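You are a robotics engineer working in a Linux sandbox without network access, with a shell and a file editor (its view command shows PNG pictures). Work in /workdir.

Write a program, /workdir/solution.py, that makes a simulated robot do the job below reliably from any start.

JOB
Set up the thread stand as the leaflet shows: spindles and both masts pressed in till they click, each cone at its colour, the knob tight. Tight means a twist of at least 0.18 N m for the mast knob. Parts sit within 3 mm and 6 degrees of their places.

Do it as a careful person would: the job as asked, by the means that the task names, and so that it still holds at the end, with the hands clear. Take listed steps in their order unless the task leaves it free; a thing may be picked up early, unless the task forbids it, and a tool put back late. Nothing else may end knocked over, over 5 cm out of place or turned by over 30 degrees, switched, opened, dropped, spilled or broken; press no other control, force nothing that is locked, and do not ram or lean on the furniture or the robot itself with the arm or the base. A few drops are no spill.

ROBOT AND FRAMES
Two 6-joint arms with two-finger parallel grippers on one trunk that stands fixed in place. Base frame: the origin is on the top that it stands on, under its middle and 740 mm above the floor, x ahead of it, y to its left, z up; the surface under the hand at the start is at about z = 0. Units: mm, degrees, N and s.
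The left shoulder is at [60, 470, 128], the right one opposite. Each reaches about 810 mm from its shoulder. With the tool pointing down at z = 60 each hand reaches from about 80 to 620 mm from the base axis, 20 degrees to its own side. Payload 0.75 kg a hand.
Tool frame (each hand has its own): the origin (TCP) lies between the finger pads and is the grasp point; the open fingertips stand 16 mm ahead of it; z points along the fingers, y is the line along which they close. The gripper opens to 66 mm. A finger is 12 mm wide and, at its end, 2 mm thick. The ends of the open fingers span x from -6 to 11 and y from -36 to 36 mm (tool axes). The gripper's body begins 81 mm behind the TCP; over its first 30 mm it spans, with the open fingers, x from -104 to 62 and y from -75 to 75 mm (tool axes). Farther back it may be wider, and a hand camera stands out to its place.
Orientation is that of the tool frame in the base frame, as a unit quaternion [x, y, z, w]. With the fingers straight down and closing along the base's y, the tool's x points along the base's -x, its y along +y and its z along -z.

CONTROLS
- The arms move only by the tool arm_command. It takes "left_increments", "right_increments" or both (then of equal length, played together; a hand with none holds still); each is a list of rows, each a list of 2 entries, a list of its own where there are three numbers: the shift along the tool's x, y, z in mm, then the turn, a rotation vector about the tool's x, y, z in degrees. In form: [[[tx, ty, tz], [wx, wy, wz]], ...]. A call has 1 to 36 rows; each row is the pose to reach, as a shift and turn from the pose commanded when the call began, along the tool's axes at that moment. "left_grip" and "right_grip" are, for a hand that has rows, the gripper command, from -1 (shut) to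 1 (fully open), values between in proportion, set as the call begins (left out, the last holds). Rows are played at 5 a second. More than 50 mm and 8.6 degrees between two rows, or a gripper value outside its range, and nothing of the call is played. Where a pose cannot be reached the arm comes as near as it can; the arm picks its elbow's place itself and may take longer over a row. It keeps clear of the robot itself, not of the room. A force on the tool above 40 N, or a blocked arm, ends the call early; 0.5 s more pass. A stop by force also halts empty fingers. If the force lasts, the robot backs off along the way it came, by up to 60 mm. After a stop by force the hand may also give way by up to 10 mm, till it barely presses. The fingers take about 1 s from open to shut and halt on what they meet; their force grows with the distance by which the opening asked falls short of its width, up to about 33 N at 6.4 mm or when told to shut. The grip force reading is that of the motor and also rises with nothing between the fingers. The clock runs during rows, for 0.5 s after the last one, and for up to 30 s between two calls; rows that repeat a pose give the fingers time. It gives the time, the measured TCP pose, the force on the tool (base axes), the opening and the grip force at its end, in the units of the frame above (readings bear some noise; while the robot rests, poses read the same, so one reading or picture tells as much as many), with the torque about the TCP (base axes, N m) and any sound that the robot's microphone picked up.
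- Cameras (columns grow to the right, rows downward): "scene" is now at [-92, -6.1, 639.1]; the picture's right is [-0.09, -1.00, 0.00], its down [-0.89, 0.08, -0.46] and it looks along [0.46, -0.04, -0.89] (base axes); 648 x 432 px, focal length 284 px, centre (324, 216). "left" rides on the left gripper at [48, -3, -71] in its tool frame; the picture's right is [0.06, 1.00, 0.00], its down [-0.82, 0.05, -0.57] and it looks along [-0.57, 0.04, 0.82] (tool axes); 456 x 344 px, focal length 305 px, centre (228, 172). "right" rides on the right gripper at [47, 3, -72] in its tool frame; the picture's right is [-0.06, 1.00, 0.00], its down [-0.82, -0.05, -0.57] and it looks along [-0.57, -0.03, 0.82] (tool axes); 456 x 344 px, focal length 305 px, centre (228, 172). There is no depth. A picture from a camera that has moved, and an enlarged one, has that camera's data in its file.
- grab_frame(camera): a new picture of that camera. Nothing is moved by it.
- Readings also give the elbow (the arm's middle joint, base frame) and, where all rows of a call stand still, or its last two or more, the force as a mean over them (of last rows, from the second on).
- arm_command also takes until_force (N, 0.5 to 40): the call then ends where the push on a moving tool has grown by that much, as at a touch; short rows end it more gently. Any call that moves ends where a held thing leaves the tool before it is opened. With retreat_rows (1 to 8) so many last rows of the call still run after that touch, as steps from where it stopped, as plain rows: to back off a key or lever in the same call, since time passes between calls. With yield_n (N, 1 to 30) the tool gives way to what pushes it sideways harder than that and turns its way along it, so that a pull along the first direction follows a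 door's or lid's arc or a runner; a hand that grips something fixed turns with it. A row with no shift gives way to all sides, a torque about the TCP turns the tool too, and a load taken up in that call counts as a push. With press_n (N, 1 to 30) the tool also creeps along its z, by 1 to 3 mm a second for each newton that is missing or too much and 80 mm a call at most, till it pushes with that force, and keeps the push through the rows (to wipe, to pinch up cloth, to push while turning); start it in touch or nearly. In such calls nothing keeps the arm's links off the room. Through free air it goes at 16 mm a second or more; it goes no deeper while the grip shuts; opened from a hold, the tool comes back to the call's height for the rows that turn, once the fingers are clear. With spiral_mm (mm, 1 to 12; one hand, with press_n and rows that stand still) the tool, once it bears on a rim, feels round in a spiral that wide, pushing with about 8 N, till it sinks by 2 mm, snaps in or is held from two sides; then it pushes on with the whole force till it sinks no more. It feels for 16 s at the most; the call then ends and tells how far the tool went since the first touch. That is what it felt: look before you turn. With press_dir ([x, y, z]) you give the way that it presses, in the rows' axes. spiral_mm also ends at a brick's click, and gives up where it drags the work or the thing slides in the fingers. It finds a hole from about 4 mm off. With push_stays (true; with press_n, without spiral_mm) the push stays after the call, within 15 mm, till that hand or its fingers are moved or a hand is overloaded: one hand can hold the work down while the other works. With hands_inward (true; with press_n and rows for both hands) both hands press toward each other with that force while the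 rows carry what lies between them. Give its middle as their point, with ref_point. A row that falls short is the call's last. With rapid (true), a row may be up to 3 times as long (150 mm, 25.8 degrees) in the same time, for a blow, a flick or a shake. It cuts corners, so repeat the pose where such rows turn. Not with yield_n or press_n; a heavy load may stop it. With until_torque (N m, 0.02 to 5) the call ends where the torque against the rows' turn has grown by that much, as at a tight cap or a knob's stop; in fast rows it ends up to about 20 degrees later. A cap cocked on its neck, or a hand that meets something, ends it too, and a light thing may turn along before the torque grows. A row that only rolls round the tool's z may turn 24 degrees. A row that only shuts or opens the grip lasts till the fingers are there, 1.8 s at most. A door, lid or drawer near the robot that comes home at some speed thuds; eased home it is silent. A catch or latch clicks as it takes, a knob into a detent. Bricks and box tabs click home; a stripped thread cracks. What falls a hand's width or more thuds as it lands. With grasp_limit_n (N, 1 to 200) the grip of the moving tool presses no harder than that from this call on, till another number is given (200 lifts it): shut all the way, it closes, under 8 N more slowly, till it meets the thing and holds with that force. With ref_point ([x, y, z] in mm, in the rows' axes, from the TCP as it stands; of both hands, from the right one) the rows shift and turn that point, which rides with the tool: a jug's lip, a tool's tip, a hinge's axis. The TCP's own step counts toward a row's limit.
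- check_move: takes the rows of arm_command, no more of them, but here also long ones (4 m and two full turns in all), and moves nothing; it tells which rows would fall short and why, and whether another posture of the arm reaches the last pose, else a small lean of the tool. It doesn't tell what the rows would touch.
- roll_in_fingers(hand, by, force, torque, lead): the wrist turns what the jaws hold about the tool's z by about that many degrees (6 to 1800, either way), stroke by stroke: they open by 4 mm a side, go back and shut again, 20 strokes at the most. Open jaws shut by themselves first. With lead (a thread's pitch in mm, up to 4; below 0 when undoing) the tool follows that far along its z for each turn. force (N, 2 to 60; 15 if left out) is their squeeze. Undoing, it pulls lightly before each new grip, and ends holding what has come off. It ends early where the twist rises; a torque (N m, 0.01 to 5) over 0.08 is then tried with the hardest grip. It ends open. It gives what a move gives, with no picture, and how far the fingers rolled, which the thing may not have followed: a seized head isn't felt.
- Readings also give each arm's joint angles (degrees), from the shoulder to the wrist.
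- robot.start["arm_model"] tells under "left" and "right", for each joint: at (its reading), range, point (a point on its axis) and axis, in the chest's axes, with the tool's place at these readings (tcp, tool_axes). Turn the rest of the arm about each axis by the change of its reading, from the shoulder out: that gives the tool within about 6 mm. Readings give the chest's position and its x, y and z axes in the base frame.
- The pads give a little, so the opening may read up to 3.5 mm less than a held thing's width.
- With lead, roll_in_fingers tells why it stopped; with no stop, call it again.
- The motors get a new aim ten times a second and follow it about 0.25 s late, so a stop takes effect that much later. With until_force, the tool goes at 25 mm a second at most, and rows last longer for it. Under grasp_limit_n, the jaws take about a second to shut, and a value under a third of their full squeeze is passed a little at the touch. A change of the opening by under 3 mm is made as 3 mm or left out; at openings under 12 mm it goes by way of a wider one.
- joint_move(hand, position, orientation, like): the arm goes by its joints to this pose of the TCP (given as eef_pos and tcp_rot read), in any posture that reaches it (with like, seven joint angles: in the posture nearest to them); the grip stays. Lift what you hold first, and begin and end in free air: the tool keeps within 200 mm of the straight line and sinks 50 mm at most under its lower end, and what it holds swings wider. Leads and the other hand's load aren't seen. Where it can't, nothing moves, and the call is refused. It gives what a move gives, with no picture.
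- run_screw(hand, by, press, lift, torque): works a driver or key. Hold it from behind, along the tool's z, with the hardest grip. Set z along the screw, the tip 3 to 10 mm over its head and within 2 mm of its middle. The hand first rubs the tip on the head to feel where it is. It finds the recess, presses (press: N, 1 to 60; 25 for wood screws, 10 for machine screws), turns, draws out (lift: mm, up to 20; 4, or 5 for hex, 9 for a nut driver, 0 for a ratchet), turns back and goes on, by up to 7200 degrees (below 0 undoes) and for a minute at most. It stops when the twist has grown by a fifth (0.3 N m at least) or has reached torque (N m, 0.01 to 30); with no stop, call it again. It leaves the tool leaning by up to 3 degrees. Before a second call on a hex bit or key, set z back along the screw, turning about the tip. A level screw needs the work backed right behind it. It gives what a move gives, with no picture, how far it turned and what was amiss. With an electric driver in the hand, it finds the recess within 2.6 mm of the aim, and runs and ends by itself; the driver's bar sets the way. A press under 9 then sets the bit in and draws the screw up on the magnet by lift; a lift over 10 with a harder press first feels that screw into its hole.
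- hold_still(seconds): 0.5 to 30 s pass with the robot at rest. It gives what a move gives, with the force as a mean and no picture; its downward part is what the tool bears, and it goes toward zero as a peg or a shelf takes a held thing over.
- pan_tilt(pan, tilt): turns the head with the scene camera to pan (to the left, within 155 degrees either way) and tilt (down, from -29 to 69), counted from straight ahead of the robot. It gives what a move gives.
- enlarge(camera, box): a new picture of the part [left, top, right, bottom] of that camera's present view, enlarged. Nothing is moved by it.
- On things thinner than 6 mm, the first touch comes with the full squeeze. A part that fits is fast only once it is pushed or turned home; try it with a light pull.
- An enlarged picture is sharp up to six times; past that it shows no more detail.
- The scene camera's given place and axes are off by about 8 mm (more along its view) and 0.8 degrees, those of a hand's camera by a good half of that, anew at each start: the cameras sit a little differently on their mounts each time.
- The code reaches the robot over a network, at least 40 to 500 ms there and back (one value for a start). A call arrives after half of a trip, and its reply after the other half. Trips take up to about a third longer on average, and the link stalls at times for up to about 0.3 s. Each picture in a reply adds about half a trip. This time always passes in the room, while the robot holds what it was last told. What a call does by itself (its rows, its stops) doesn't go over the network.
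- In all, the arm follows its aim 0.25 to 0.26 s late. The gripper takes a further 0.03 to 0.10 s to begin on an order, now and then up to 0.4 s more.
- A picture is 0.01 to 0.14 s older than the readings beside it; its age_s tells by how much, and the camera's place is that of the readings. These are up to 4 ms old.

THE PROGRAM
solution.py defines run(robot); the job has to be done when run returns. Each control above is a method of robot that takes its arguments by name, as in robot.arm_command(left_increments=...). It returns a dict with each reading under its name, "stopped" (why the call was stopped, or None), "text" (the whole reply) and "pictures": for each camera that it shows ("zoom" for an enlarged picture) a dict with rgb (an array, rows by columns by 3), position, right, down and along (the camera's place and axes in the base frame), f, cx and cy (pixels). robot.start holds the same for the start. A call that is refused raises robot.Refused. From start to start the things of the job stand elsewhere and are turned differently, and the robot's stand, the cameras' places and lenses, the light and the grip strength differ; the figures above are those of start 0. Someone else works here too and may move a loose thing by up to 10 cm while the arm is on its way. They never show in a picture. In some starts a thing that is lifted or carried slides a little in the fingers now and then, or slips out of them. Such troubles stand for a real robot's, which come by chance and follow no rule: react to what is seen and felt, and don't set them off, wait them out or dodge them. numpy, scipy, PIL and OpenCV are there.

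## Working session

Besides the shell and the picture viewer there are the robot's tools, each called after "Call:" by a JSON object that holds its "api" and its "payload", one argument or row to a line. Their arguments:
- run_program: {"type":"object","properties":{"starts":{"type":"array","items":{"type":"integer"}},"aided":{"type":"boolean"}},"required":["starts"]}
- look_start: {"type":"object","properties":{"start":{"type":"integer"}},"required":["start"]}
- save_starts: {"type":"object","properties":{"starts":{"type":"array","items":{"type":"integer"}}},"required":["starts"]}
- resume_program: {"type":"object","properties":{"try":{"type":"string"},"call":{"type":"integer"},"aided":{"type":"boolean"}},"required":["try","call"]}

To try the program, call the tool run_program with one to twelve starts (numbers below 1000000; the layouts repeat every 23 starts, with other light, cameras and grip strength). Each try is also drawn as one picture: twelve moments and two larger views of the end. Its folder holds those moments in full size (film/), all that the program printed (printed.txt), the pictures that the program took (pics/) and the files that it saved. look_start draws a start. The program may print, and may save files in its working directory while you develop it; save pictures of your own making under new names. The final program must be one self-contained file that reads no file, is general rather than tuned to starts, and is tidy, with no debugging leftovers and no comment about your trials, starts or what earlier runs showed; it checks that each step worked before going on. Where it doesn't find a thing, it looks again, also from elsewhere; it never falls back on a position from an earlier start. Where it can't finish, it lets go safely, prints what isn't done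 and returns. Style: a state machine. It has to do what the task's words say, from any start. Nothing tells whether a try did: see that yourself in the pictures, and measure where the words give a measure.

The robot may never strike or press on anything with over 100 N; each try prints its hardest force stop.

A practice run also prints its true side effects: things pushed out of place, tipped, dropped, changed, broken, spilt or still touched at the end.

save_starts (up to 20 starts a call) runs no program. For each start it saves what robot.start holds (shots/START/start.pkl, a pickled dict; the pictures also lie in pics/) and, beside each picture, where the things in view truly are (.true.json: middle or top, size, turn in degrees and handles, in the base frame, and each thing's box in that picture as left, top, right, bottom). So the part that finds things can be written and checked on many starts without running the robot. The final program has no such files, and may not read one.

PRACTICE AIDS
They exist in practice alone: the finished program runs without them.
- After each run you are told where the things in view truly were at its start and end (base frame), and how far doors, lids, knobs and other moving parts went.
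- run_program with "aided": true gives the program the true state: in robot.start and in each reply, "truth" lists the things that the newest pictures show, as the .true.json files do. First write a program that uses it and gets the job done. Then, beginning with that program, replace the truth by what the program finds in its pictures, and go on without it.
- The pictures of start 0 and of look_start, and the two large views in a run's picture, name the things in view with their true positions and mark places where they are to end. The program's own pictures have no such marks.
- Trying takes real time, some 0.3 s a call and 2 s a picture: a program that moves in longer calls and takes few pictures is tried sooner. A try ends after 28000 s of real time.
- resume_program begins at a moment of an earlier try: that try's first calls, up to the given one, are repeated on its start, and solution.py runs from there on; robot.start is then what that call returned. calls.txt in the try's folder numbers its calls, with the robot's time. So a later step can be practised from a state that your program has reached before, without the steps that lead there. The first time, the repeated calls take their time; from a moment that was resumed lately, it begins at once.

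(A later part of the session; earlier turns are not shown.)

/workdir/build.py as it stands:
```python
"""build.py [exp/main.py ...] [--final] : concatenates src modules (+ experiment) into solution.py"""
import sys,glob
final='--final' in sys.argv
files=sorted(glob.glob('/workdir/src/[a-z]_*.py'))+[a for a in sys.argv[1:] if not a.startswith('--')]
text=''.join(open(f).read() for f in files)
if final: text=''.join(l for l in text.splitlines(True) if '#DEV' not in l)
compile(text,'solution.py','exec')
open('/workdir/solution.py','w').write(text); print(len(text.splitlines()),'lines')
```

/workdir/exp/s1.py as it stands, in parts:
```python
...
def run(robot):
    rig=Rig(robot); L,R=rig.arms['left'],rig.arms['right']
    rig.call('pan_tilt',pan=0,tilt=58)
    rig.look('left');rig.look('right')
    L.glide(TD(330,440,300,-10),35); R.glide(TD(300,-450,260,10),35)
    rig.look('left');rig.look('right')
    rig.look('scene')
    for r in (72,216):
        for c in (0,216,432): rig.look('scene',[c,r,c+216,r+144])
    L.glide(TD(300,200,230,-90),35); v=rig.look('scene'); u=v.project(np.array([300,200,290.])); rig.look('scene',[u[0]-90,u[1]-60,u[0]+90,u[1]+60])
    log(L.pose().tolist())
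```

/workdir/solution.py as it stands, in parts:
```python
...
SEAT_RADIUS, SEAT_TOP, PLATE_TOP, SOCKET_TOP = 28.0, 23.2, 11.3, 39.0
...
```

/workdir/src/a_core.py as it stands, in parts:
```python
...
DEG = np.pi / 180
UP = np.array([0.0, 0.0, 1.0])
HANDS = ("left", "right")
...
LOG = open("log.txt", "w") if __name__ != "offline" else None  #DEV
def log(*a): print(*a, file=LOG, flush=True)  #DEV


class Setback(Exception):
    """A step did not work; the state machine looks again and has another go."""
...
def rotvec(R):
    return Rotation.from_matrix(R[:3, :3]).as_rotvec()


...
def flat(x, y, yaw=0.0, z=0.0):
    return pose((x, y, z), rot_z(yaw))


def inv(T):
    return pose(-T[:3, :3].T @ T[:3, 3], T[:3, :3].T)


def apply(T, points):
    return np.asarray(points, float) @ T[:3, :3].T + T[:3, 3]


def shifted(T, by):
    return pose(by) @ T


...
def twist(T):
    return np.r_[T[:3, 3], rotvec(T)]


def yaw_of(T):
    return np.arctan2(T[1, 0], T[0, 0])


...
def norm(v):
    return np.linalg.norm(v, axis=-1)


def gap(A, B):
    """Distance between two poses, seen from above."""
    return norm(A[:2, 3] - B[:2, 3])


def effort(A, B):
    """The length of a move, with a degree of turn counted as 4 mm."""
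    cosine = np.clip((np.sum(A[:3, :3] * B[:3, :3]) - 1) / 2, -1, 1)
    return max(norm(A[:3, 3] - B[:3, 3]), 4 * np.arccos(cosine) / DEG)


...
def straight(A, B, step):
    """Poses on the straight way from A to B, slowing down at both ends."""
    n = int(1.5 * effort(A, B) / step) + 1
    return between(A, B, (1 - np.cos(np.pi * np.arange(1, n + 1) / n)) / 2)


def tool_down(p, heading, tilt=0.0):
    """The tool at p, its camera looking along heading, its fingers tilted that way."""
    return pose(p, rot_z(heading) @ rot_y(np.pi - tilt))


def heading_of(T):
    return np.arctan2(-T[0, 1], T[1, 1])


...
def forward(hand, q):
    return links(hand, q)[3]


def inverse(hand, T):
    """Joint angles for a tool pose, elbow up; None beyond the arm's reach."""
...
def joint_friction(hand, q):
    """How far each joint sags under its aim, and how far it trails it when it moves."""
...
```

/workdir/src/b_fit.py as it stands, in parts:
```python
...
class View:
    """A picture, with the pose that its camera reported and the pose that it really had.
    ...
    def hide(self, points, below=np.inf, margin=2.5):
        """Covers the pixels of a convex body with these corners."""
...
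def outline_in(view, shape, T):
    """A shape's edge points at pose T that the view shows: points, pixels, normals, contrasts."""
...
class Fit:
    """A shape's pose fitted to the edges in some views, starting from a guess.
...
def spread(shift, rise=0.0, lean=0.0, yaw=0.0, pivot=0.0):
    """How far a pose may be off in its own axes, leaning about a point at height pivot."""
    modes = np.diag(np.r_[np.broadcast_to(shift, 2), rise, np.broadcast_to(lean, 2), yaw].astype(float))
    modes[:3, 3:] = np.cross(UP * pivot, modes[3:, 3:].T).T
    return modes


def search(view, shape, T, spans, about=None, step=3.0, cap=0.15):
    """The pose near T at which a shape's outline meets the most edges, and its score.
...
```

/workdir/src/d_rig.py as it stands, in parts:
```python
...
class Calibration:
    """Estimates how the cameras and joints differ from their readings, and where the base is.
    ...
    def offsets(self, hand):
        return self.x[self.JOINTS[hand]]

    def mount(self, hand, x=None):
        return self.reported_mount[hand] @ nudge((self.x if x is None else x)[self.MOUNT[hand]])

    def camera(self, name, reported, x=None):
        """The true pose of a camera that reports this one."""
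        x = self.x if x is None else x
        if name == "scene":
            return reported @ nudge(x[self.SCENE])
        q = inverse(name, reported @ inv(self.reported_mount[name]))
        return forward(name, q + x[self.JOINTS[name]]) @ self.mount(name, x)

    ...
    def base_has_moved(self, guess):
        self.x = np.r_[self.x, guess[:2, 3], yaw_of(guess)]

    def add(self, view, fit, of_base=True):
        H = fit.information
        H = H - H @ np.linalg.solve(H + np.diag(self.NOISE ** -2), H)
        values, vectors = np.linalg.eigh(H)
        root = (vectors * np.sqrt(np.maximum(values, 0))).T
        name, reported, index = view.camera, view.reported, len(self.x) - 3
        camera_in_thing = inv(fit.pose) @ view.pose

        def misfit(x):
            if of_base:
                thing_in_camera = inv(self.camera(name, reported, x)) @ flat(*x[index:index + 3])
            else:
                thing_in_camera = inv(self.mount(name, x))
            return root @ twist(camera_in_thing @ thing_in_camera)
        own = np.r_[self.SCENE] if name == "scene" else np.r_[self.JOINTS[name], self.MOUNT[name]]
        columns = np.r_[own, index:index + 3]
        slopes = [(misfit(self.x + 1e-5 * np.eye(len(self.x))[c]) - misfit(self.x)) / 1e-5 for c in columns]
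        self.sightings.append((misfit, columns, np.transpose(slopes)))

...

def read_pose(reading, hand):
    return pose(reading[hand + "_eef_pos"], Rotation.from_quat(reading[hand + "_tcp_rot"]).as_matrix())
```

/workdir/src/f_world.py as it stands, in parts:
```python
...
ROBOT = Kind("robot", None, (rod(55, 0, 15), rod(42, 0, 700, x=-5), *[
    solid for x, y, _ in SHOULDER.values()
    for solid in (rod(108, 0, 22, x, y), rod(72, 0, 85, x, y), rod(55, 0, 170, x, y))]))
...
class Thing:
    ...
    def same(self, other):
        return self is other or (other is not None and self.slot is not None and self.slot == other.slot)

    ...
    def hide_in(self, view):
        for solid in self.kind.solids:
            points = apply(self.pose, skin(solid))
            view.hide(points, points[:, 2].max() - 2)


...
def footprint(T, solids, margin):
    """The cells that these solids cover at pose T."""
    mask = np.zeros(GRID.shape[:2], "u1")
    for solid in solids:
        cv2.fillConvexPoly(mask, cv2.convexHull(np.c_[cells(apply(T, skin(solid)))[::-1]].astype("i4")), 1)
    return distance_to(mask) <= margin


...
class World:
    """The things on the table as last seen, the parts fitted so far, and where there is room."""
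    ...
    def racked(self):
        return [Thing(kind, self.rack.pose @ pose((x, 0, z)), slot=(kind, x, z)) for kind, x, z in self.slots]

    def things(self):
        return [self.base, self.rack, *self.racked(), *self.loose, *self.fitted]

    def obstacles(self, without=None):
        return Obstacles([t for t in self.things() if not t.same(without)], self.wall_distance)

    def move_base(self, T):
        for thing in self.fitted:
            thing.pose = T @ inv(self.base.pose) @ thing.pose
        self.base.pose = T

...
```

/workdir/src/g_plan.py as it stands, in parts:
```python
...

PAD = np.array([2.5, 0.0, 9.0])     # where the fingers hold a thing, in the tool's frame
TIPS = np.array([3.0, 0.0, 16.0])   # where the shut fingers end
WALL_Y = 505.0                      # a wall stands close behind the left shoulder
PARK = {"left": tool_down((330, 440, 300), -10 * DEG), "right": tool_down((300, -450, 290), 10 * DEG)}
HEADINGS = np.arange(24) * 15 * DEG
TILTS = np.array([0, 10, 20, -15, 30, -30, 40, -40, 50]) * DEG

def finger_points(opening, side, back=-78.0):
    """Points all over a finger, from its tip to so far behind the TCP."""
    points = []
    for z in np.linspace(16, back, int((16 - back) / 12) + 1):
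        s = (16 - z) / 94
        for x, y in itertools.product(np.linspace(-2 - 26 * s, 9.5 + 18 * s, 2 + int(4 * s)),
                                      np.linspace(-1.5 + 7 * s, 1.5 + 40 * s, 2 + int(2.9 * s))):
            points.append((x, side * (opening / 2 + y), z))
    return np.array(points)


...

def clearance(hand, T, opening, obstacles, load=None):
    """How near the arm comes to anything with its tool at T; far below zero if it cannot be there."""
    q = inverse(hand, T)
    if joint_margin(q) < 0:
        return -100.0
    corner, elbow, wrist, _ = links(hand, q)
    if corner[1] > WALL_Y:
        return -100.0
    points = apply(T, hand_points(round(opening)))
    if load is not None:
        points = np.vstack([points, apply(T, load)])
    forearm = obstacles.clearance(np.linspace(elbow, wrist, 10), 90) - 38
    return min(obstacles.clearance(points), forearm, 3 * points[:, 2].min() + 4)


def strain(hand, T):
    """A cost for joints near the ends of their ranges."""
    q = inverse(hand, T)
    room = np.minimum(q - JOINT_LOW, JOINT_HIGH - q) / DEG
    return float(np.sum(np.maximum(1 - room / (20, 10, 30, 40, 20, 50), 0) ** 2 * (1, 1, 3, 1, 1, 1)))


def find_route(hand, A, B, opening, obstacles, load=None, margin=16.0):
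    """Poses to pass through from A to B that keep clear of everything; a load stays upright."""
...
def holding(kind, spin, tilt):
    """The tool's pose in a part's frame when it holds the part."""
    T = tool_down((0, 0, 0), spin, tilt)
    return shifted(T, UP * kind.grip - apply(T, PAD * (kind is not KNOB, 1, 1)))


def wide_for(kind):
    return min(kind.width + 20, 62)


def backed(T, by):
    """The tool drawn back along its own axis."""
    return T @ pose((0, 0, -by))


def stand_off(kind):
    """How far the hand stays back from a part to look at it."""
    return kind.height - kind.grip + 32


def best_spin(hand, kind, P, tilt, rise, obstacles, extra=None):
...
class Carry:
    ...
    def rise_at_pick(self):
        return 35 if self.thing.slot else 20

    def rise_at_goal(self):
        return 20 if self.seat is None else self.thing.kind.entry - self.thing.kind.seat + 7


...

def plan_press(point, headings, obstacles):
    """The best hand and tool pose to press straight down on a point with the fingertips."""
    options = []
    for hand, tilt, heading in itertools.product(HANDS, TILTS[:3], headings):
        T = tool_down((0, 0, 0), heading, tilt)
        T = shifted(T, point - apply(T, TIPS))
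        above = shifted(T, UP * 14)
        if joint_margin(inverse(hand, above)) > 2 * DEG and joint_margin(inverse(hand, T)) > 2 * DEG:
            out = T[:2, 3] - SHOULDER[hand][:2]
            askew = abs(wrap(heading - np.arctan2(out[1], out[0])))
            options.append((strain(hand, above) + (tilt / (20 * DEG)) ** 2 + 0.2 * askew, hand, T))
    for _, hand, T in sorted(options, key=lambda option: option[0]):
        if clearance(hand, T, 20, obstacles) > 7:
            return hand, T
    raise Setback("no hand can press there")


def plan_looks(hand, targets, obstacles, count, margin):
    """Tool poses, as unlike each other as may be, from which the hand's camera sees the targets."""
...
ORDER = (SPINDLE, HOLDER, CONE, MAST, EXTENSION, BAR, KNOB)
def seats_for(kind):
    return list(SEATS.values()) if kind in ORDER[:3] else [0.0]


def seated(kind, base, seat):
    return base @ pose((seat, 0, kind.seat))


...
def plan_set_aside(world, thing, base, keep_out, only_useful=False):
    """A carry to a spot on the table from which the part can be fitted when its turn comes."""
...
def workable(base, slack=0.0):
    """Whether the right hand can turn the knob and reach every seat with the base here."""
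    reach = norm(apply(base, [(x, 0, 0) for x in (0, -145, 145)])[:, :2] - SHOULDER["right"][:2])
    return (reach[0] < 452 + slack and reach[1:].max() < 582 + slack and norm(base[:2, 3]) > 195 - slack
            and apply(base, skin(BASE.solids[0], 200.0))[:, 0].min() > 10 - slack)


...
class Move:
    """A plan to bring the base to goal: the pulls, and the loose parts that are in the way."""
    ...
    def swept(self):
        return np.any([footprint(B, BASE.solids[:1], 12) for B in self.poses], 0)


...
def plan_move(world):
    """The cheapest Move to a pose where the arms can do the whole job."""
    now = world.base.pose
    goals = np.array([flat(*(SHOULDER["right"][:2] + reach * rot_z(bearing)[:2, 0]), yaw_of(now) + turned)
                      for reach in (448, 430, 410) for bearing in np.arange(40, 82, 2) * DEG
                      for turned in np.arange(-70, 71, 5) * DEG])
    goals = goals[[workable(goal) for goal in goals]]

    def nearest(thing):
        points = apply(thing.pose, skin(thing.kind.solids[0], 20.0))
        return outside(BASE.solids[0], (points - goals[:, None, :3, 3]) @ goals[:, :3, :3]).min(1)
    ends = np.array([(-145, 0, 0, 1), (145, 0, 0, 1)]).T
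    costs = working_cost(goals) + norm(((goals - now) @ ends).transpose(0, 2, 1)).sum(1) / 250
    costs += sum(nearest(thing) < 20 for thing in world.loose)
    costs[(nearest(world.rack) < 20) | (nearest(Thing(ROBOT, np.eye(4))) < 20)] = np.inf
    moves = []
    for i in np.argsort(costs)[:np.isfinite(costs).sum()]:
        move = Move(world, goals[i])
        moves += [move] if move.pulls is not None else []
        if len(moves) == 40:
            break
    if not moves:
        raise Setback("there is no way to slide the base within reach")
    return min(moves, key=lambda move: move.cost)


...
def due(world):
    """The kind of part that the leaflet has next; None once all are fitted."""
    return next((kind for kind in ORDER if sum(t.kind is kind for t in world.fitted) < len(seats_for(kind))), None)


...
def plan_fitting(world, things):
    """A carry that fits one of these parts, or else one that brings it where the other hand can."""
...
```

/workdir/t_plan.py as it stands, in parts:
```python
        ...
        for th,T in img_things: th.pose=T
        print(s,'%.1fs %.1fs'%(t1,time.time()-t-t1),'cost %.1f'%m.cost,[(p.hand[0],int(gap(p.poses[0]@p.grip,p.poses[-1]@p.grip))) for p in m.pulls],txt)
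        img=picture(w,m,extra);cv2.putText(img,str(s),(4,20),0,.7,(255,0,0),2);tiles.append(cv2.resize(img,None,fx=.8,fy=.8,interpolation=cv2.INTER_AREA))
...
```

```bash
cd /workdir; cp -r src /tmp/src_before_exec; python3 - <<'EOF'
s=open('src/d_rig.py').read()
a=s.index("    def add(self, view, fit"); b=s.index("def read_pose")
s=s[:a]+'''    def misfit(self, x, name, reported, index, camera_in_thing, weights):
        if index is None:
            thing_in_camera = inv(self.mount(name, x))
        else:
            thing_in_camera = inv(self.camera(name, reported, x)) @ flat(*x[index:index + 3])
        return weights @ twist(camera_in_thing @ thing_in_camera)

    def add(self, view, fit, of_base=True):
        H = fit.information
        H = H - H @ np.linalg.solve(H + np.diag(self.NOISE ** -2), H)
        values, vectors = np.linalg.eigh(H)
        weights = (vectors * np.sqrt(np.maximum(values, 0))).T
        name, index = view.camera, len(self.x) - 3
        sighting = (name, view.reported, index if of_base else None, inv(fit.pose) @ view.pose, weights)
        own = np.r_[self.SCENE] if name == "scene" else np.r_[self.JOINTS[name], self.MOUNT[name]]
        columns = np.r_[own, index:index + 3]
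        slopes = [self.misfit(self.x + dx, *sighting) - self.misfit(self.x, *sighting)
                  for dx in 1e-5 * np.eye(len(self.x))[columns]]
        self.sightings.append((sighting, columns, np.transpose(slopes) / 1e-5))
        self.solve()

    def solve(self):
        n = len(self.PRIOR)
        prior = np.r_[self.PRIOR, np.tile([100, 100, 1], (len(self.x) - n) // 3)] ** -2.0
        for round_ in range(6):
            H, g = np.diag(prior), np.r_[prior[:n] * self.x[:n], np.zeros(len(self.x) - n)]
            for sighting, columns, J in self.sightings:
                r = self.misfit(self.x, *sighting)
                weight = 1 / np.sqrt(1 + r @ r / 16) if round_ else 1
                H[np.ix_(columns, columns)] += weight * J.T @ J
                g[columns] += weight * J.T @ r
            self.x = self.x - np.linalg.solve(H, g)
        self.residuals = np.array([norm(self.misfit(self.x, *s[0])) for s in self.sightings]).round(1)  #DEV


'''+s[b:]
open('src/d_rig.py','w').write(s)

s=open('src/g_plan.py').read()
a=s.index("PAD = np.array"); b=s.index("WALL_Y =")
s=s[:a]+s[b:]
a=s.index("def finger_points"); b=s.index("def clearance")
hand=s[a:b]; s=s[:a]+s[b:]
s=s.replace("reach[0] < 452 + slack","reach[0] < 444 + slack").replace("(448, 430, 410)","(440, 425, 410)")
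s=s.replace('''    return kind.height - kind.grip + 32

''','''    return kind.height - kind.grip + 28

''')
open('src/g_plan.py','w').write(s)
c=open('src/c_shapes.py').read()
c+='''

# ---------------------------------------------------------------- the hand

PAD = np.array([2.5, 0.0, 9.0])     # where the fingers hold a thing, in the tool's frame
TIPS = np.array([3.0, 0.0, 16.0])   # where the shut fingers end


'''+hand.rstrip()+"\n"
open('src/c_shapes.py','w').write(c)
EOF
cat > src/e_arm.py <<'EOF'


# ---------------------------------------------------------------- the robot

class Rig:
    """The robot with its latest readings and its calibration."""

    def __init__(self, robot):
        self.robot, self.reading, self.clicks = robot, robot.start, 0
        self.calibration = Calibration(robot.start)
        self.arms = {hand: Arm(self, hand) for hand in HANDS}

    def call(self, control, **arguments):
        try:
            reply = getattr(self.robot, control)(**arguments)
        except self.robot.Refused as refusal:
            raise Setback(f"{control} was refused: {refusal}")
        if "left_eef_pos" in reply:
            self.reading = reply
        self.clicks += "snap" in str(reply.get("heard"))
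        self.calls = getattr(self, "calls", 0) + 1  #DEV
        more = [l for l in reply["text"].split("\n") if not l.startswith(("left_", "right_", "chest", "head", "time", "left joints", "right joints", "stops so far"))]  #DEV
        if more and control not in ("grab_frame", "enlarge"): log("      #%d" % self.calls, control, more)  #DEV
        return reply

    def view(self, picture, camera):
        view = View(picture, camera)
        view.pose = self.calibration.camera(camera, view.reported)
        view.number = self.calls  #DEV
        return view

    def overview(self):
        """A sharp picture of the whole table, put together from six enlarged ones."""
        tiles = [[self.call("enlarge", camera="scene", box=[left, top, left + 216, top + 144])["pictures"]["zoom"]
                  for left in (0, 216, 432)] for top in (60, 204)]
        rgb = np.vstack([np.hstack([tile["rgb"] for tile in row]) for row in tiles])
        return self.view({**tiles[0][0], "rgb": rgb}, "scene")


class Arm:
    """Moves a hand to true poses, allowing for its joints' offsets, sag and friction."""

    STIFFNESS = np.array([200, 350, 350, 100, 150, 50]) * 1000.0    # of the joints, N mm per radian

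    def __init__(self, rig, hand):
        self.rig, self.hand = rig, hand
        self.resync(0)

    def read(self, what):
        return self.rig.reading[f"{self.hand}_{what}"]

    def read_joints(self):
        return inverse(self.hand, read_pose(self.rig.reading, self.hand))

    def pose(self):
        return forward(self.hand, self.read_joints() + self.rig.calibration.offsets(self.hand))

    def opening(self):
        return self.read("gripper_width")

    def look(self):
        view = self.rig.view(self.rig.call("grab_frame", camera=self.hand)["pictures"][self.hand], self.hand)
        for side in (-1, 1):
            view.hide(apply(self.pose(), finger_points(self.opening(), side, back=-60)), margin=1.0)
        return view

    def trailing(self):
        """For each joint, how far (-1 to 1) the aim has gone into the friction's dead band."""
        q = self.read_joints()
        sag, band = joint_friction(self.hand, q)
        return np.clip((self.aim - q - sag) / band, -1, 1)

    def aims(self, poses):
        """The joint aims that make the hand pass through these poses, and the last trailing."""
        q, trailing, aims = self.read_joints(), self.trailing(), []
        for T in poses:
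            wanted = inverse(self.hand, T)
            if wanted is None:
                raise Setback("a pose is out of reach")
            wanted = wanted - self.rig.calibration.offsets(self.hand)
            trailing = np.clip(trailing + (wanted - q) / (0.03 * DEG), -1, 1)
            q = wanted
            sag, band = joint_friction(self.hand, q)
            aims.append(q + sag + band * trailing)
        return aims, trailing

    def lead(self, force):
        """How far the aim has to lead the joints for the hand to push with this force."""
        q = self.read_joints()
        moves = [forward(self.hand, q + dq)[:3, 3] - forward(self.hand, q)[:3, 3] for dq in 1e-5 * np.eye(6)]
        return np.array(moves) / 1e-5 @ force / self.STIFFNESS

    def command(self, aims, opening=None, **options):
        """Plays joint aims in one call; tells why it was stopped, if it was."""
        to_start = inv(forward(self.hand, self.aim))
        rows = [twist(to_start @ forward(self.hand, aim)) for aim in aims]
        options[self.hand + "_increments"] = [[r[:3].tolist(), (r[3:] / DEG).tolist()] for r in rows]
        if opening is not None:
            options[self.hand + "_grip"] = float(np.clip(opening / 33 - 1, -1, 1))
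        stopped = self.rig.call("arm_command", **options)["stopped"]
        self.aim = self.read_joints() if stopped else aims[-1]
        return stopped

    def play(self, aims, opening=None):
        """Plays any number of joint aims, with more between them where a step is too long for a row."""
        rows = [self.aim]
        for aim in aims:
            step = twist(inv(forward(self.hand, rows[-1])) @ forward(self.hand, aim))
            n = int(max(norm(step[:3]) / 46, norm(step[3:]) / (8 * DEG))) + 1
            rows += list(np.linspace(rows[-1], aim, n + 1)[1:])
        for some in np.array_split(rows[1:] + rows[-1:], (len(rows) + 35) // 36):
            stopped = self.command(some, opening)
            if stopped:
                raise Setback(f"the {self.hand} arm was stopped: {stopped}")

    def resync(self, trailing):
        q = self.read_joints()
        sag, band = joint_friction(self.hand, q)
        self.aim = q + sag + band * trailing

    def follow(self, poses, opening=None):
        """Passes through poses in free air."""
        before = self.read_joints()
        aims, trailing = self.aims(poses)
        self.play(aims, opening)
        went_along = (self.read_joints() - before) * trailing > 0.3 * DEG
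        self.resync(np.where(went_along, trailing, self.trailing()))

    def glide(self, *route, step=15.0, opening=None):
        self.follow([T for A, B in zip((self.pose(), *route), route) for T in straight(A, B, step)], opening)

    def settle(self, T, within=0.5, height=1.5, tries=5):
        """Brings the hand to T and corrects its pose until it is there."""
        for _ in range(tries):
            at = self.pose()
            if gap(at, T) < within and abs(at[2, 3] - T[2, 3]) < height and norm(rotvec(inv(T) @ at)) < 0.5 * DEG:
                break
            self.glide(T, step=8)
        log("      settled", _, self.pose()[:3, 3] - T[:3, 3], rotvec(self.pose() @ inv(T)) / DEG)  #DEV

    def reach_for(self, T, step=4.0):
        """Goes towards T where something may be in the way; how far above T the hand stays."""
        self.play(self.aims(straight(self.pose(), T, step))[0])
        log("      reach_for %.1f" % T[2, 3], self.pose()[:3, 3] - T[:3, 3], "F", self.read("wrist_force"), "w", self.opening())  #DEV
        return self.pose()[2, 3] - T[2, 3]

    def relax(self):
        """Takes the push off the hand where it stands."""
        q = self.read_joints()
        self.play(np.linspace(self.aim, q + joint_friction(self.hand, q)[0], 4)[1:])

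    def set_opening(self, opening):
        self.play([self.aim] * int(2 + abs(opening - self.opening()) / 15), opening)

    def shut(self):
        """Shuts the fingers and tells the width of what they hold."""
        self.play([self.aim] * 3, 0)
        for _ in range(3):
            if self.read("gripper_force") > 15:
                break
            self.play([self.aim])
        log("      shut", self.opening(), self.read("gripper_force"))  #DEV
        return self.opening()

    def press(self, forces=(12, 18, 23, 27, 31, 34, 36, 38, 39)):
        """Pushes down harder and harder until there is a click; tells whether there was."""
        clicks, start = self.rig.clicks, self.pose()
        for force in forces:
            wanted = (np.array(self.read("wrist_force")) - UP * force) * (0.6, 0.6, 1)
            aims = np.linspace(self.aim, self.aim + self.lead(wanted), 5)[[1, 2, 3, 4, 4, 4]]
            stopped = self.command(aims)
            log("      press", force, self.pose()[:3, 3] - start[:3, 3], "F", self.read("wrist_force"))  #DEV
            if stopped or self.rig.clicks > clicks or norm(self.pose()[:3, 3] - start[:3, 3]) > 14:
                break
        self.relax()
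        return self.rig.clicks > clicks

    def haul(self, poses, force):
        """Passes through poses against about this force, leaning in by as much more as the hand lags."""
        lean = self.lead(force)
        for i in range(0, len(poses), 3):
            self.resync(0)
            self.aim, aims = self.aim_before if i else self.aim, None
EOF
```

```text
(no output)
```

```bash
cd /workdir; python3 - <<'EOF'
s=open('src/e_arm.py').read()
a=s.index("    def set_opening(self"); b=s.index("    def press(self")
s=s[:a]+'''    def set_opening(self, opening):
        self.play([self.aim] * 3, opening)
        log("      opening", opening, self.opening(), self.read("gripper_force"))  #DEV
        return self.opening()

'''+s[b:]
a=s.index("    def haul(self")
s=s[:a]+'''    def haul(self, poses, force):
        """Passes through poses against about this force, leaning in by as much more as the hand lags."""
        aims, lean = self.aims(poses)[0], self.lead(force)
        for i in range(0, len(poses), 3):
            self.play([aim + lean for aim in aims[i:i + 3]])
            lean += 0.7 * (inverse(self.hand, poses[i:i + 3][-1]) - inverse(self.hand, self.pose()))
            log("      haul", self.pose()[:3, 3] - poses[i:i + 3][-1][:3, 3], lean / DEG, self.read("wrist_force"), self.opening())  #DEV
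        self.relax()

    def roll(self, to, step, **options):
        """Turns the last joint alone; tells why it was stopped, if it was."""
        end = np.r_[self.aim[:5], to]
        stopped = self.command(np.linspace(self.aim, end, int(abs(to - self.aim[5]) / step) + 2)[1:], **options)
        self.aim = np.r_[end[:5], self.aim[5]]
        log("      roll", (self.read_joints()[5] / DEG).round(1), "lag %.1f" % ((self.aim[5] - self.read_joints()[5]) / DEG), self.pose()[:3, 3], "F", self.read("wrist_force"), "M", self.read("moment"), self.opening())  #DEV
        return stopped
'''
open('src/e_arm.py','w').write(s)
EOF
cat > src/h_job.py <<'EOF'


# ---------------------------------------------------------------- the state machine

CLICK_IN = (SPINDLE, MAST, EXTENSION)


class Job:
    """Each state does one step, checks that it worked, and returns the next state."""

    MOST_SETBACKS = 14

    def __init__(self, robot):
        self.rig, self.world = Rig(robot), World()
        self.overview = None        # the latest picture of the whole table
        self.calibrated_at = None   # the base's pose when the arms were last calibrated on it
        self.base_goal = None       # where the base is being slid to
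        self.pull = self.carry = None
        self.held = None            # the pose of the carried part in the tool's frame

    def run(self, state):
        setbacks = 0
        while state:
            dump(self, state)  #DEV
            try:
                state = state()
            except Setback as setback:
                setbacks += 1
                print(f"{state.__name__}: {setback}")
                log("SETBACK", state.__name__, setback)  #DEV
                if setbacks >= DEV_SETBACKS: break  #DEV
                state = None if state == self.finish else self.recover if setbacks < self.MOST_SETBACKS else self.finish
        self.report()

    # ------------------------------------------------------------ states

    def begin(self):
        self.rig.call("pan_tilt", pan=0, tilt=62)
        for hand, arm in self.rig.arms.items():
            start = arm.pose()
            arm.glide(shifted(start, UP * max(250 - start[2, 3], 0)), PARK[hand], step=35, opening=66)
        return self.survey

    def survey(self):
        for arm in self.rig.arms.values():
            self.park(arm)
        self.overview = self.rig.overview()
        self.world.survey(self.overview)
        if self.calibrated_at is None or not self.world.fitted and effort(self.calibrated_at, self.world.base.pose) > 30:
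            return self.calibrate
        return self.choose

    def calibrate(self):
        calibration, world = self.rig.calibration, self.world
        calibration.base_has_moved(world.base.pose)
        calibration.add(self.overview, Fit([self.overview], base_shape, world.base.pose, spread(5, 12, DEG, 0.03)))
        for arm in self.rig.arms.values():
            self.calibrate_arm(arm, thorough=self.calibrated_at is None)
        log("calibration", calibration.residuals, calibration.x[-3:], *[calibration.offsets(h) / DEG for h in HANDS], *[calibration.x[calibration.MOUNT[h]][:3] for h in HANDS])  #DEV
        self.overview.pose = calibration.camera("scene", self.overview.reported)
        self.calibrated_at = calibration.base()
        world.wall_distance = None
        world.survey(self.overview)
        return self.choose

    def choose(self):
        world = self.world
        unfinished = next((t for t in world.fitted if not t.home), None)
        if unfinished:
            return self.tighten if unfinished.kind is KNOB else self.press
        if due(world) is None:
            return self.finish
        if not world.fitted and (self.base_goal is not None or not workable(world.base.pose, 10)):
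            return self.make_room
        parts = [t for t in world.racked() + world.loose if t.kind is due(world)]
        if not parts:
            raise Setback(f"no {due(world).name} is to be seen")
        self.carry = plan_fitting(world, parts)
        return self.pick

    def make_room(self):
        """Plans the next pull on the base, or first clears a part out of its way."""
        move = None if self.base_goal is None else Move(self.world, self.base_goal)
        if move is None or move.pulls is None:
            move = plan_move(self.world)
        self.base_goal = move.goal if move.pulls else None
        if not move.pulls:
            return self.survey
        if not move.in_the_way:
            self.pull = move.pulls[0]
            return self.haul
        for thing in move.in_the_way:
            self.carry = plan_set_aside(self.world, thing, move.end, move.swept())
            if self.carry:
                return self.pick
        raise Setback(f"there is no room to set the {move.in_the_way[0]} aside")

    def haul(self):
        pull, base, arm = self.pull, self.world.base, self.rig.arms[self.pull.hand]
        self.travel(arm, backed(base.pose @ pull.grip, 45), 66)
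        self.sight_base(self.look(arm, base), 8)
        poses = [base.pose @ inv(pull.poses[0]) @ B @ pull.grip for B in pull.poses]
        arm.glide(backed(poses[0], 22), poses[0])
        arm.settle(poses[0], within=1)
        if abs(arm.set_opening(0) - 2 * SEAT_RADIUS) > 5:
            raise Setback("the fingers did not get hold of the base")
        way = (poses[-1] - poses[0])[:3, 3] / gap(poses[-1], poses[0])
        arm.haul(poses[1:], way * (10 + 8 * abs(way @ base.pose[:3, 0])) + UP * 4)
        uncovered = footprint(base.pose, BASE.solids, 15)
        B = poses[-1] @ inv(pull.grip)
        self.world.move_base(shifted(B, (apply(arm.pose(), PAD) - apply(poses[-1], PAD)) * (1, 1, 0)))
        self.world.bare |= uncovered
        arm.set_opening(66)
        arm.glide(backed(arm.pose(), 55))
        self.sight_base(self.look(arm, base), 10, about=apply(arm.pose(), PAD))
        return self.make_room

    def pick(self):
        carry, thing = self.carry, self.carry.thing
        kind, arm, hold = thing.kind, self.rig.arms[carry.hand], holding(thing.kind, 0, carry.tilt)
        log("pick", thing, thing.pose[:3, 3], "to", carry.seat, carry.goal[:3, 3], carry.hand, carry.tilt / DEG, "cost %.1f" % carry.cost)  #DEV
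        thing.pose = thing.pose @ flat(0, 0, carry.pick_spin)
        self.travel(arm, backed(thing.pose @ hold, stand_off(kind)), wide_for(kind))
        self.sight_part(arm, thing, 14)
        arm.glide(backed(thing.pose @ hold, stand_off(kind) - 10), thing.pose @ hold, step=10)
        self.sight_part(arm, thing, 4)
        arm.settle(thing.pose @ hold, within=0.7)
        if abs(arm.set_opening(0) - kind.width + 1) > 3.5:
            raise Setback(f"the fingers did not get hold of the {thing}")
        self.held = inv(arm.pose()) @ thing.pose
        log("      held", twist(hold @ self.held) / np.r_[1, 1, 1, DEG, DEG, DEG])  #DEV
        self.held = inv(hold) @ pose(((hold @ self.held)[:3, 3] + (hold @ self.held)[:3, 2] * kind.grip - UP * kind.grip) * (1, 0, 1))
        self.world.take(thing)
        arm.glide(shifted(arm.pose(), UP * carry.rise_at_pick()), step=6)
        return self.place

    def place(self):
        carry, thing = self.carry, self.carry.thing
        kind, arm = thing.kind, self.rig.arms[carry.hand]

        def target():
            goal = carry.goal if carry.seat is None else seated(kind, self.world.base.pose, carry.seat)
            return goal @ flat(0, 0, carry.place_spin) @ inv(self.held)
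        self.travel(arm, shifted(target(), UP * carry.rise_at_goal()))
        for _ in range(5):
            view = self.look(arm, self.world.base)
            self.sight_held(arm, view)
            if carry.seat is not None:
                self.sight_base(view, 3)
            above = shifted(target(), UP * carry.rise_at_goal())
            was_near = effort(arm.pose(), above) < 8
            arm.settle(above)
            if was_near and self.lower(arm, target(), carry.rise_at_goal()):
                break
            arm.glide(above, step=6)
        else:
            raise Setback(f"the {thing} does not go into its place")
        arm.relax()
        thing.pose, thing.seat = target() @ self.held, carry.seat
        thing.home = kind not in CLICK_IN + (KNOB,)
        self.held = None
        self.world.put(thing)
        arm.set_opening(wide_for(kind))
        arm.glide(backed(arm.pose(), stand_off(kind) - 8), step=10)
        self.sight_part(arm, thing, 4)  #DEV
        return self.choose

    def press(self):
        thing = next(t for t in self.world.fitted if not t.home)

        def top():
            return apply(seated(thing.kind, self.world.base.pose, thing.seat), UP * (thing.kind.height + 1))
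        hand, T = plan_press(top(), self.world.obstacles(thing), self.carry.hand)
        log("press", thing, hand)  #DEV
        arm, planned = self.rig.arms[hand], top()
        self.travel(arm, shifted(T, UP * 14), 0)
        if hand != self.carry.hand:
            self.sight_base(self.look(arm, self.world.base), 3)
        T = shifted(T, top() - planned)
        arm.settle(shifted(T, UP * 8))
        arm.reach_for(shifted(T, UP * 1), step=3)
        thing.home = arm.press()
        arm.glide(shifted(T, UP * 16), step=6)
        if not thing.home:
            raise Setback(f"the {thing} did not click")
        return self.choose

    def tighten(self):
        knob, arm = self.world.fitted[-1], self.rig.arms[self.carry.hand]
        for _ in range(14):
            arm.roll(-150 * DEG, 23 * DEG)
            arm.settle(tool_down((*knob.pose[:2, 3], 279.5), heading_of(arm.pose())), within=0.8)
            if abs(arm.set_opening(0) - KNOB.width + 1) > 3.5:
                raise Setback("the fingers did not get hold of the knob")
            if arm.roll(150 * DEG, 12 * DEG, until_torque=0.15):
                for _ in range(8):
                    arm.roll(arm.aim[5] + DEG, DEG)
                    if arm.aim[5] - arm.read_joints()[5] > 3 * DEG:
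                        knob.home = True
                        break
                arm.relax()
            arm.set_opening(44)
            if knob.home:
                arm.glide(shifted(arm.pose(), UP * 22), step=8)
                return self.choose
            arm.glide(shifted(arm.pose(), UP * 4), step=4)
        raise Setback("the knob does not come tight")

    def recover(self):
        return None

    def finish(self):
        for arm in self.rig.arms.values():
            self.park(arm)
        return None

    def report(self):
        undone = [f"{len(seats_for(kind)) - done} x {kind.name}" for kind in ORDER
                  if (done := sum(t.kind is kind and t.home for t in self.world.fitted)) < len(seats_for(kind))]
        print("Not done: " + ", ".join(undone) if undone else "The thread stand is set up.")

    # ------------------------------------------------------------ moving

    def park(self, arm):
        if effort(arm.pose(), PARK[arm.hand]) > 40:
            self.travel(arm, PARK[arm.hand], parking=True)

    def travel(self, arm, T, opening=None, parking=False, margin=16.0):
        """Takes a hand to T by a clear way, with the other one parked."""
        if not parking:
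            self.park(next(other for other in self.rig.arms.values() if other is not arm))
        carrying = self.held is not None and arm.hand == self.carry.hand
        load = apply(self.held, self.carry.thing.kind.skin) if carrying else None
        widest = max(arm.opening(), opening or 0)
        route = find_route(arm.hand, arm.pose(), T, widest, self.world.obstacles(), load, margin)
        arm.glide(*route, step=28 if carrying else 36, opening=opening)

    def lower(self, arm, T, rise):
        """Lowers the held part from so far above T; tells whether it got there."""
        for height in [*np.arange(rise - 13, 3, -22), -0.5]:
            if arm.reach_for(shifted(T, UP * height), step=4 if height >= rise - 13 else 7) > 3.8:
                return False
        return True

    # ------------------------------------------------------------ looking

    def look(self, arm, at):
        view = arm.look()
        for thing in self.world.things():
            if not thing.same(at):
                thing.hide_in(view)
        return view

    def calibrate_arm(self, arm, thorough):
        calibration, base, views = self.rig.calibration, self.world.base, []
        targets = apply(base.pose, [(x, 0, SEAT_TOP) for x in (-110, -50, 0, 50, 110)])
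        for T in plan_looks(arm.hand, targets, self.world.obstacles(), 7 if thorough else 3, 35):
            self.travel(arm, T, 66, margin=32)
            view = self.look(arm, base)
            swing = np.array([0, 0, 0, 11, 11, 9]) * DEG * (1 if thorough else 0.3)
            guess, _ = search(view, base_shape, base.pose, swing, about=view.pose, step=5)
            fit = Fit([view], base_shape, guess, spread(10, 15, 3 * DEG, 3 * DEG), reaches=(16, 12, 8, 5, 3, 2, 2))
            note("calib", view, base_shape, base.pose, fit)  #DEV
            views.append(view)
            if fit.quality > 0.55 and fit.count > 60:
                calibration.add(view, fit)
                self.world.move_base(calibration.base())
        if thorough:
            view = views[0]
            view.rgb, view.blurred, view.pose = np.max([v.rgb for v in views], 0), {}, calibration.mount(arm.hand)
            view.cover[:] = -np.inf
            guess, _ = search(view, open_fingers_shape, np.eye(4), (9, 9, 9, 0, 0, 0), step=4)
            fit = Fit([view], open_fingers_shape, guess, spread(3, 3, 0.5 * DEG, 0.5 * DEG))
            note("fingers", view, open_fingers_shape, np.eye(4), fit)  #DEV
            if fit.quality > 0.5:
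                calibration.add(view, fit, of_base=False)
                self.world.move_base(calibration.base())

    def sight_base(self, view, span, about=None):
        base = self.world.base
        pivot = base.pose if about is None else pose((*about[:2], 0))
        guess, _ = search(view, base_shape, base.pose, (span, span, 0, 0, 0, span * 0.01 * (about is not None)), pivot)
        fit = Fit([view], base_shape, guess, spread(span, yaw=span / 200))
        note("base", view, base_shape, base.pose, fit)  #DEV
        if fit.quality < 0.45 or fit.count < 25:
            raise Setback("the base is not where it was")
        self.world.move_base(fit.pose)

    def sight_part(self, arm, thing, span):
        kind, view = thing.kind, self.look(arm, thing)
        yaw = span * {BAR: 0.004, MAST: 0.005, EXTENSION: 0.025}.get(kind, 0)
        guess, _ = search(view, kind.shape, thing.pose, (span, span, 0, 0, 0, yaw))
        fit = Fit([view], kind.shape, guess, spread(3, 0.5, 0.3 * DEG, yaw, kind.grip))
        note(kind.name.split()[-1], view, kind.shape, thing.pose, fit)  #DEV
        if fit.quality < 0.45:
            if thing.seat is not None: return  #DEV
            raise Setback(f"the {thing} is not where it was")
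        if thing.seat is not None: return  #DEV
        middle = apply(fit.pose, UP * kind.grip)
        thing.pose = flat(*middle[:2], yaw_of(fit.pose), thing.pose[2, 3])

    def sight_held(self, arm, view):
        kind = self.carry.thing.kind
        guess = arm.pose() @ self.held
        fit = Fit([view], kind.shape, guess, spread((1.5, 0.7), 1.5, (0.7 * DEG, 2 * DEG), 0.01 * bool(kind.sides), kind.grip))
        note("held_" + kind.name.split()[-1], view, kind.shape, guess, fit)  #DEV
        if fit.quality > 0.5:
            self.held = inv(arm.pose()) @ fit.pose
        view.hide(apply(arm.pose() @ self.held, kind.skin))


def run(robot):
    job = Job(robot)
    if resume(job, robot): return  #DEV
    job.run(job.begin)
EOF
cat > src/i_dev.py <<'EOF'
import os, pickle  #DEV
DEV_SETBACKS = 1  #DEV
KINDS = {k.name: k for k in ORDER + (BASE, RACK, ROBOT)}  #DEV
class _P(pickle.Pickler):  #DEV
    def persistent_id(self, o): return ("kind", o.name) if isinstance(o, Kind) else ("obj", type(o).__name__, o.__dict__, id(o)) if type(o).__name__ in ("Thing", "World", "Carry", "Pull", "Calibration") else None  #DEV
class _U(pickle.Unpickler):  #DEV
    memo_ = None  #DEV
    def persistent_load(self, p):  #DEV
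        if p[0] == "kind": return KINDS[p[1]]  #DEV
        self.memo_ = self.memo_ or {}  #DEV
        if p[3] not in self.memo_: o = object.__new__(globals()[p[1]]); o.__dict__.update(p[2]); self.memo_[p[3]] = o  #DEV
        return self.memo_[p[3]]  #DEV
def dump(job, state):  #DEV
    n = getattr(job.rig, "calls", 0); log("== #%d %s t=%.0f" % (n, state.__name__, job.rig.reading["time"]))  #DEV
    if state.__name__ in ("choose", "make_room", "calibrate"): return  #DEV
    os.makedirs("st", exist_ok=True)  #DEV
    d = {k: v for k, v in job.__dict__.items() if k not in ("rig", "overview")}  #DEV
    with open("st/%04d.pkl" % n, "wb") as f: _P(f).dump((state.__name__, d, job.rig.calibration, {h: a.aim for h, a in job.rig.arms.items()}, n))  #DEV
def resume(job, robot):  #DEV
    if not os.path.exists("/workdir/resume.pkl") or robot.start["time"] == 0: return False  #DEV
    name, d, job.rig.calibration, aims, job.rig.calls = _U(open("/workdir/resume.pkl", "rb")).load()  #DEV
    job.__dict__.update(d)  #DEV
    for h in HANDS: job.rig.arms[h].aim = aims[h]  #DEV
    job.run(getattr(job, name)); return True  #DEV
def note(tag, view, shape, guess, fit):  #DEV
    d = twist(inv(guess) @ fit.pose) / np.r_[1, 1, 1, DEG, DEG, DEG]  #DEV
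    log("   #%d %s q=%.2f n=%d" % (view.number, tag, fit.quality, fit.count), "d", d.round(1), "at", fit.pose[:3, 3].round(1))  #DEV
    if LOG is None: return  #DEV
    os.makedirs("dbg", exist_ok=True); img = view.rgb.copy()  #DEV
    img[np.isinf(view.cover) & (view.cover > 0)] //= np.array([1, 1, 2], "u1")  #DEV
    for T, col in ((guess, (0, 255, 255)), (fit.pose, (255, 0, 0))):  #DEV
        for p in outline_in(view, shape, T)[1]: cv2.circle(img, (int((p[0] - .5) * 16), int((p[1] - .5) * 16)), 13, col, -1, cv2.LINE_AA, 4)  #DEV
    cv2.putText(img, "%d %s %.2f" % (view.number, tag, fit.quality), (4, 16), 0, .55, (255, 255, 0), 1)  #DEV
    cv2.imwrite("dbg/%04d_%s.jpg" % (view.number, tag), img[..., ::-1])  #DEV
    np.savez_compressed("dbg/%04d_%s.npz" % (view.number, tag), pose=view.pose, cover=view.cover, guess=guess, fit=fit.pose)  #DEV
EOF
python3 - <<'EOF'
s=open('/workdir/src/f_world.py').read()
s=s.replace('''    def move_base(self, T):
''','''    def take(self, thing):
        self.slots = [slot for slot in self.slots if slot != thing.slot]
        self.loose = [t for t in self.loose if t is not thing]
        self.bare |= footprint(thing.pose, thing.kind.solids, 10) & (thing.slot is None)
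        thing.slot = None

    def put(self, thing):
        (self.loose if thing.seat is None else self.fitted).append(thing)

    def move_base(self, T):
''')
open('/workdir/src/f_world.py','w').write(s)
s=open('/workdir/src/g_plan.py').read()
s=s.replace("def plan_press(point, headings, obstacles):","def plan_press(point, obstacles, preferred):").replace("itertools.product(HANDS, TILTS[:3], headings)","itertools.product(HANDS, TILTS[:3], HEADINGS)")
s=s.replace("options.append((strain(hand, above) + (tilt / (20 * DEG)) ** 2 + 0.2 * askew, hand, T))","cost = strain(hand, above) + (tilt / (20 * DEG)) ** 2 + 0.2 * askew + (hand != preferred)\n            options.append((cost, hand, T))")
open('/workdir/src/g_plan.py','w').write(s)
EOF
python3 build.py
```

```text
1911 lines
```

Call:
{"api": "run_program", "payload": {
  "starts": [0]
}}

```text
start 0: the program ran to its end; ended at 608 s after 341 calls; force stops 0; side effects: overlock purple is still touched; picture: runs/023_start0/film.png
truly, at the start (base frame, mm): thread stand base middle [294.0, -5.0, 20.0], turned -90.0 degrees; cone holder middle [444.0, -402.0, 16.0], turned 111.0 degrees; overlock cone middle [271.0, 283.0, 48.0], turned -175.0 degrees; cone holder middle [156.0, -182.0, 16.0], turned -148.0 degrees; overlock cone middle [40.0, 164.0, 48.0], turned -158.0 degrees; cone holder middle [509.0, -138.0, 16.0], turned 128.0 degrees; overlock cone middle [347.0, 401.0, 48.0], turned -19.0 degrees; cone holder middle [261.0, -520.0, 16.0], turned 113.0 degrees; overlock cone middle [163.0, 339.0, 48.0], turned -9.0 degrees; thread guide bar middle [175.0, 41.0, 7.0], turned 85.0 degrees; spindle middle [370.0, -265.0, 59.0], turned -100.0 degrees; spindle middle [363.0, -302.0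, 59.0], turned -100.0 degrees; spindle middle [356.0, -340.0, 59.0], turned -100.0 degrees; spindle middle [349.0, -377.0, 59.0], turned -100.0 degrees; lower mast middle [342.0, -416.0, 83.0], turned -100.0 degrees; mast extension middle [240.0, -306.0, 58.0], turned -77.0 degrees
truly, at the end (base frame, mm): thread stand base middle [263.0, -79.0, 20.0], turned -99.0 degrees; cone holder middle [257.0, -139.0, 39.0], turned 162.0 degrees; overlock cone middle [271.0, 283.0, 48.0], turned -175.0 degrees; cone holder middle [290.0, 63.0, 39.0], turned -112.0 degrees; overlock cone middle [40.0, 164.0, 48.0], turned -158.0 degrees; cone holder middle [276.0, -20.0, 39.0], turned 164.0 degrees; overlock cone middle [259.0, -139.0, 154.0], turned -28.0 degrees; cone holder middle [244.0, -222.0, 39.0], turned 179.0 degrees; overlock cone middle [112.0, 25.0, 48.0], turned 7.0 degrees; thread guide bar middle [175.0, 41.0, 7.0], turned 85.0 degrees; spindle middle [289.0, 64.0, 56.0], turned -111.0 degrees; spindle middle [276.0, -20.0, 56.0], turned -69.0 degrees; spindle middle [257.0, -139.0, 56.0], turned -69.0 degrees; spindle middle [244.0, -223.0, 56.0], turned -53.0 degrees; lower mast middle [341.0, -417.0, 83.0], turned -100.0 degrees; mast extension middle [240.0, -306.0, 58.0], turned -77.0 degrees
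place: the base is not where it was
Not done: 4 x cone, 1 x lower mast, 1 x mast extension, 1 x guide bar, 1 x knob
```

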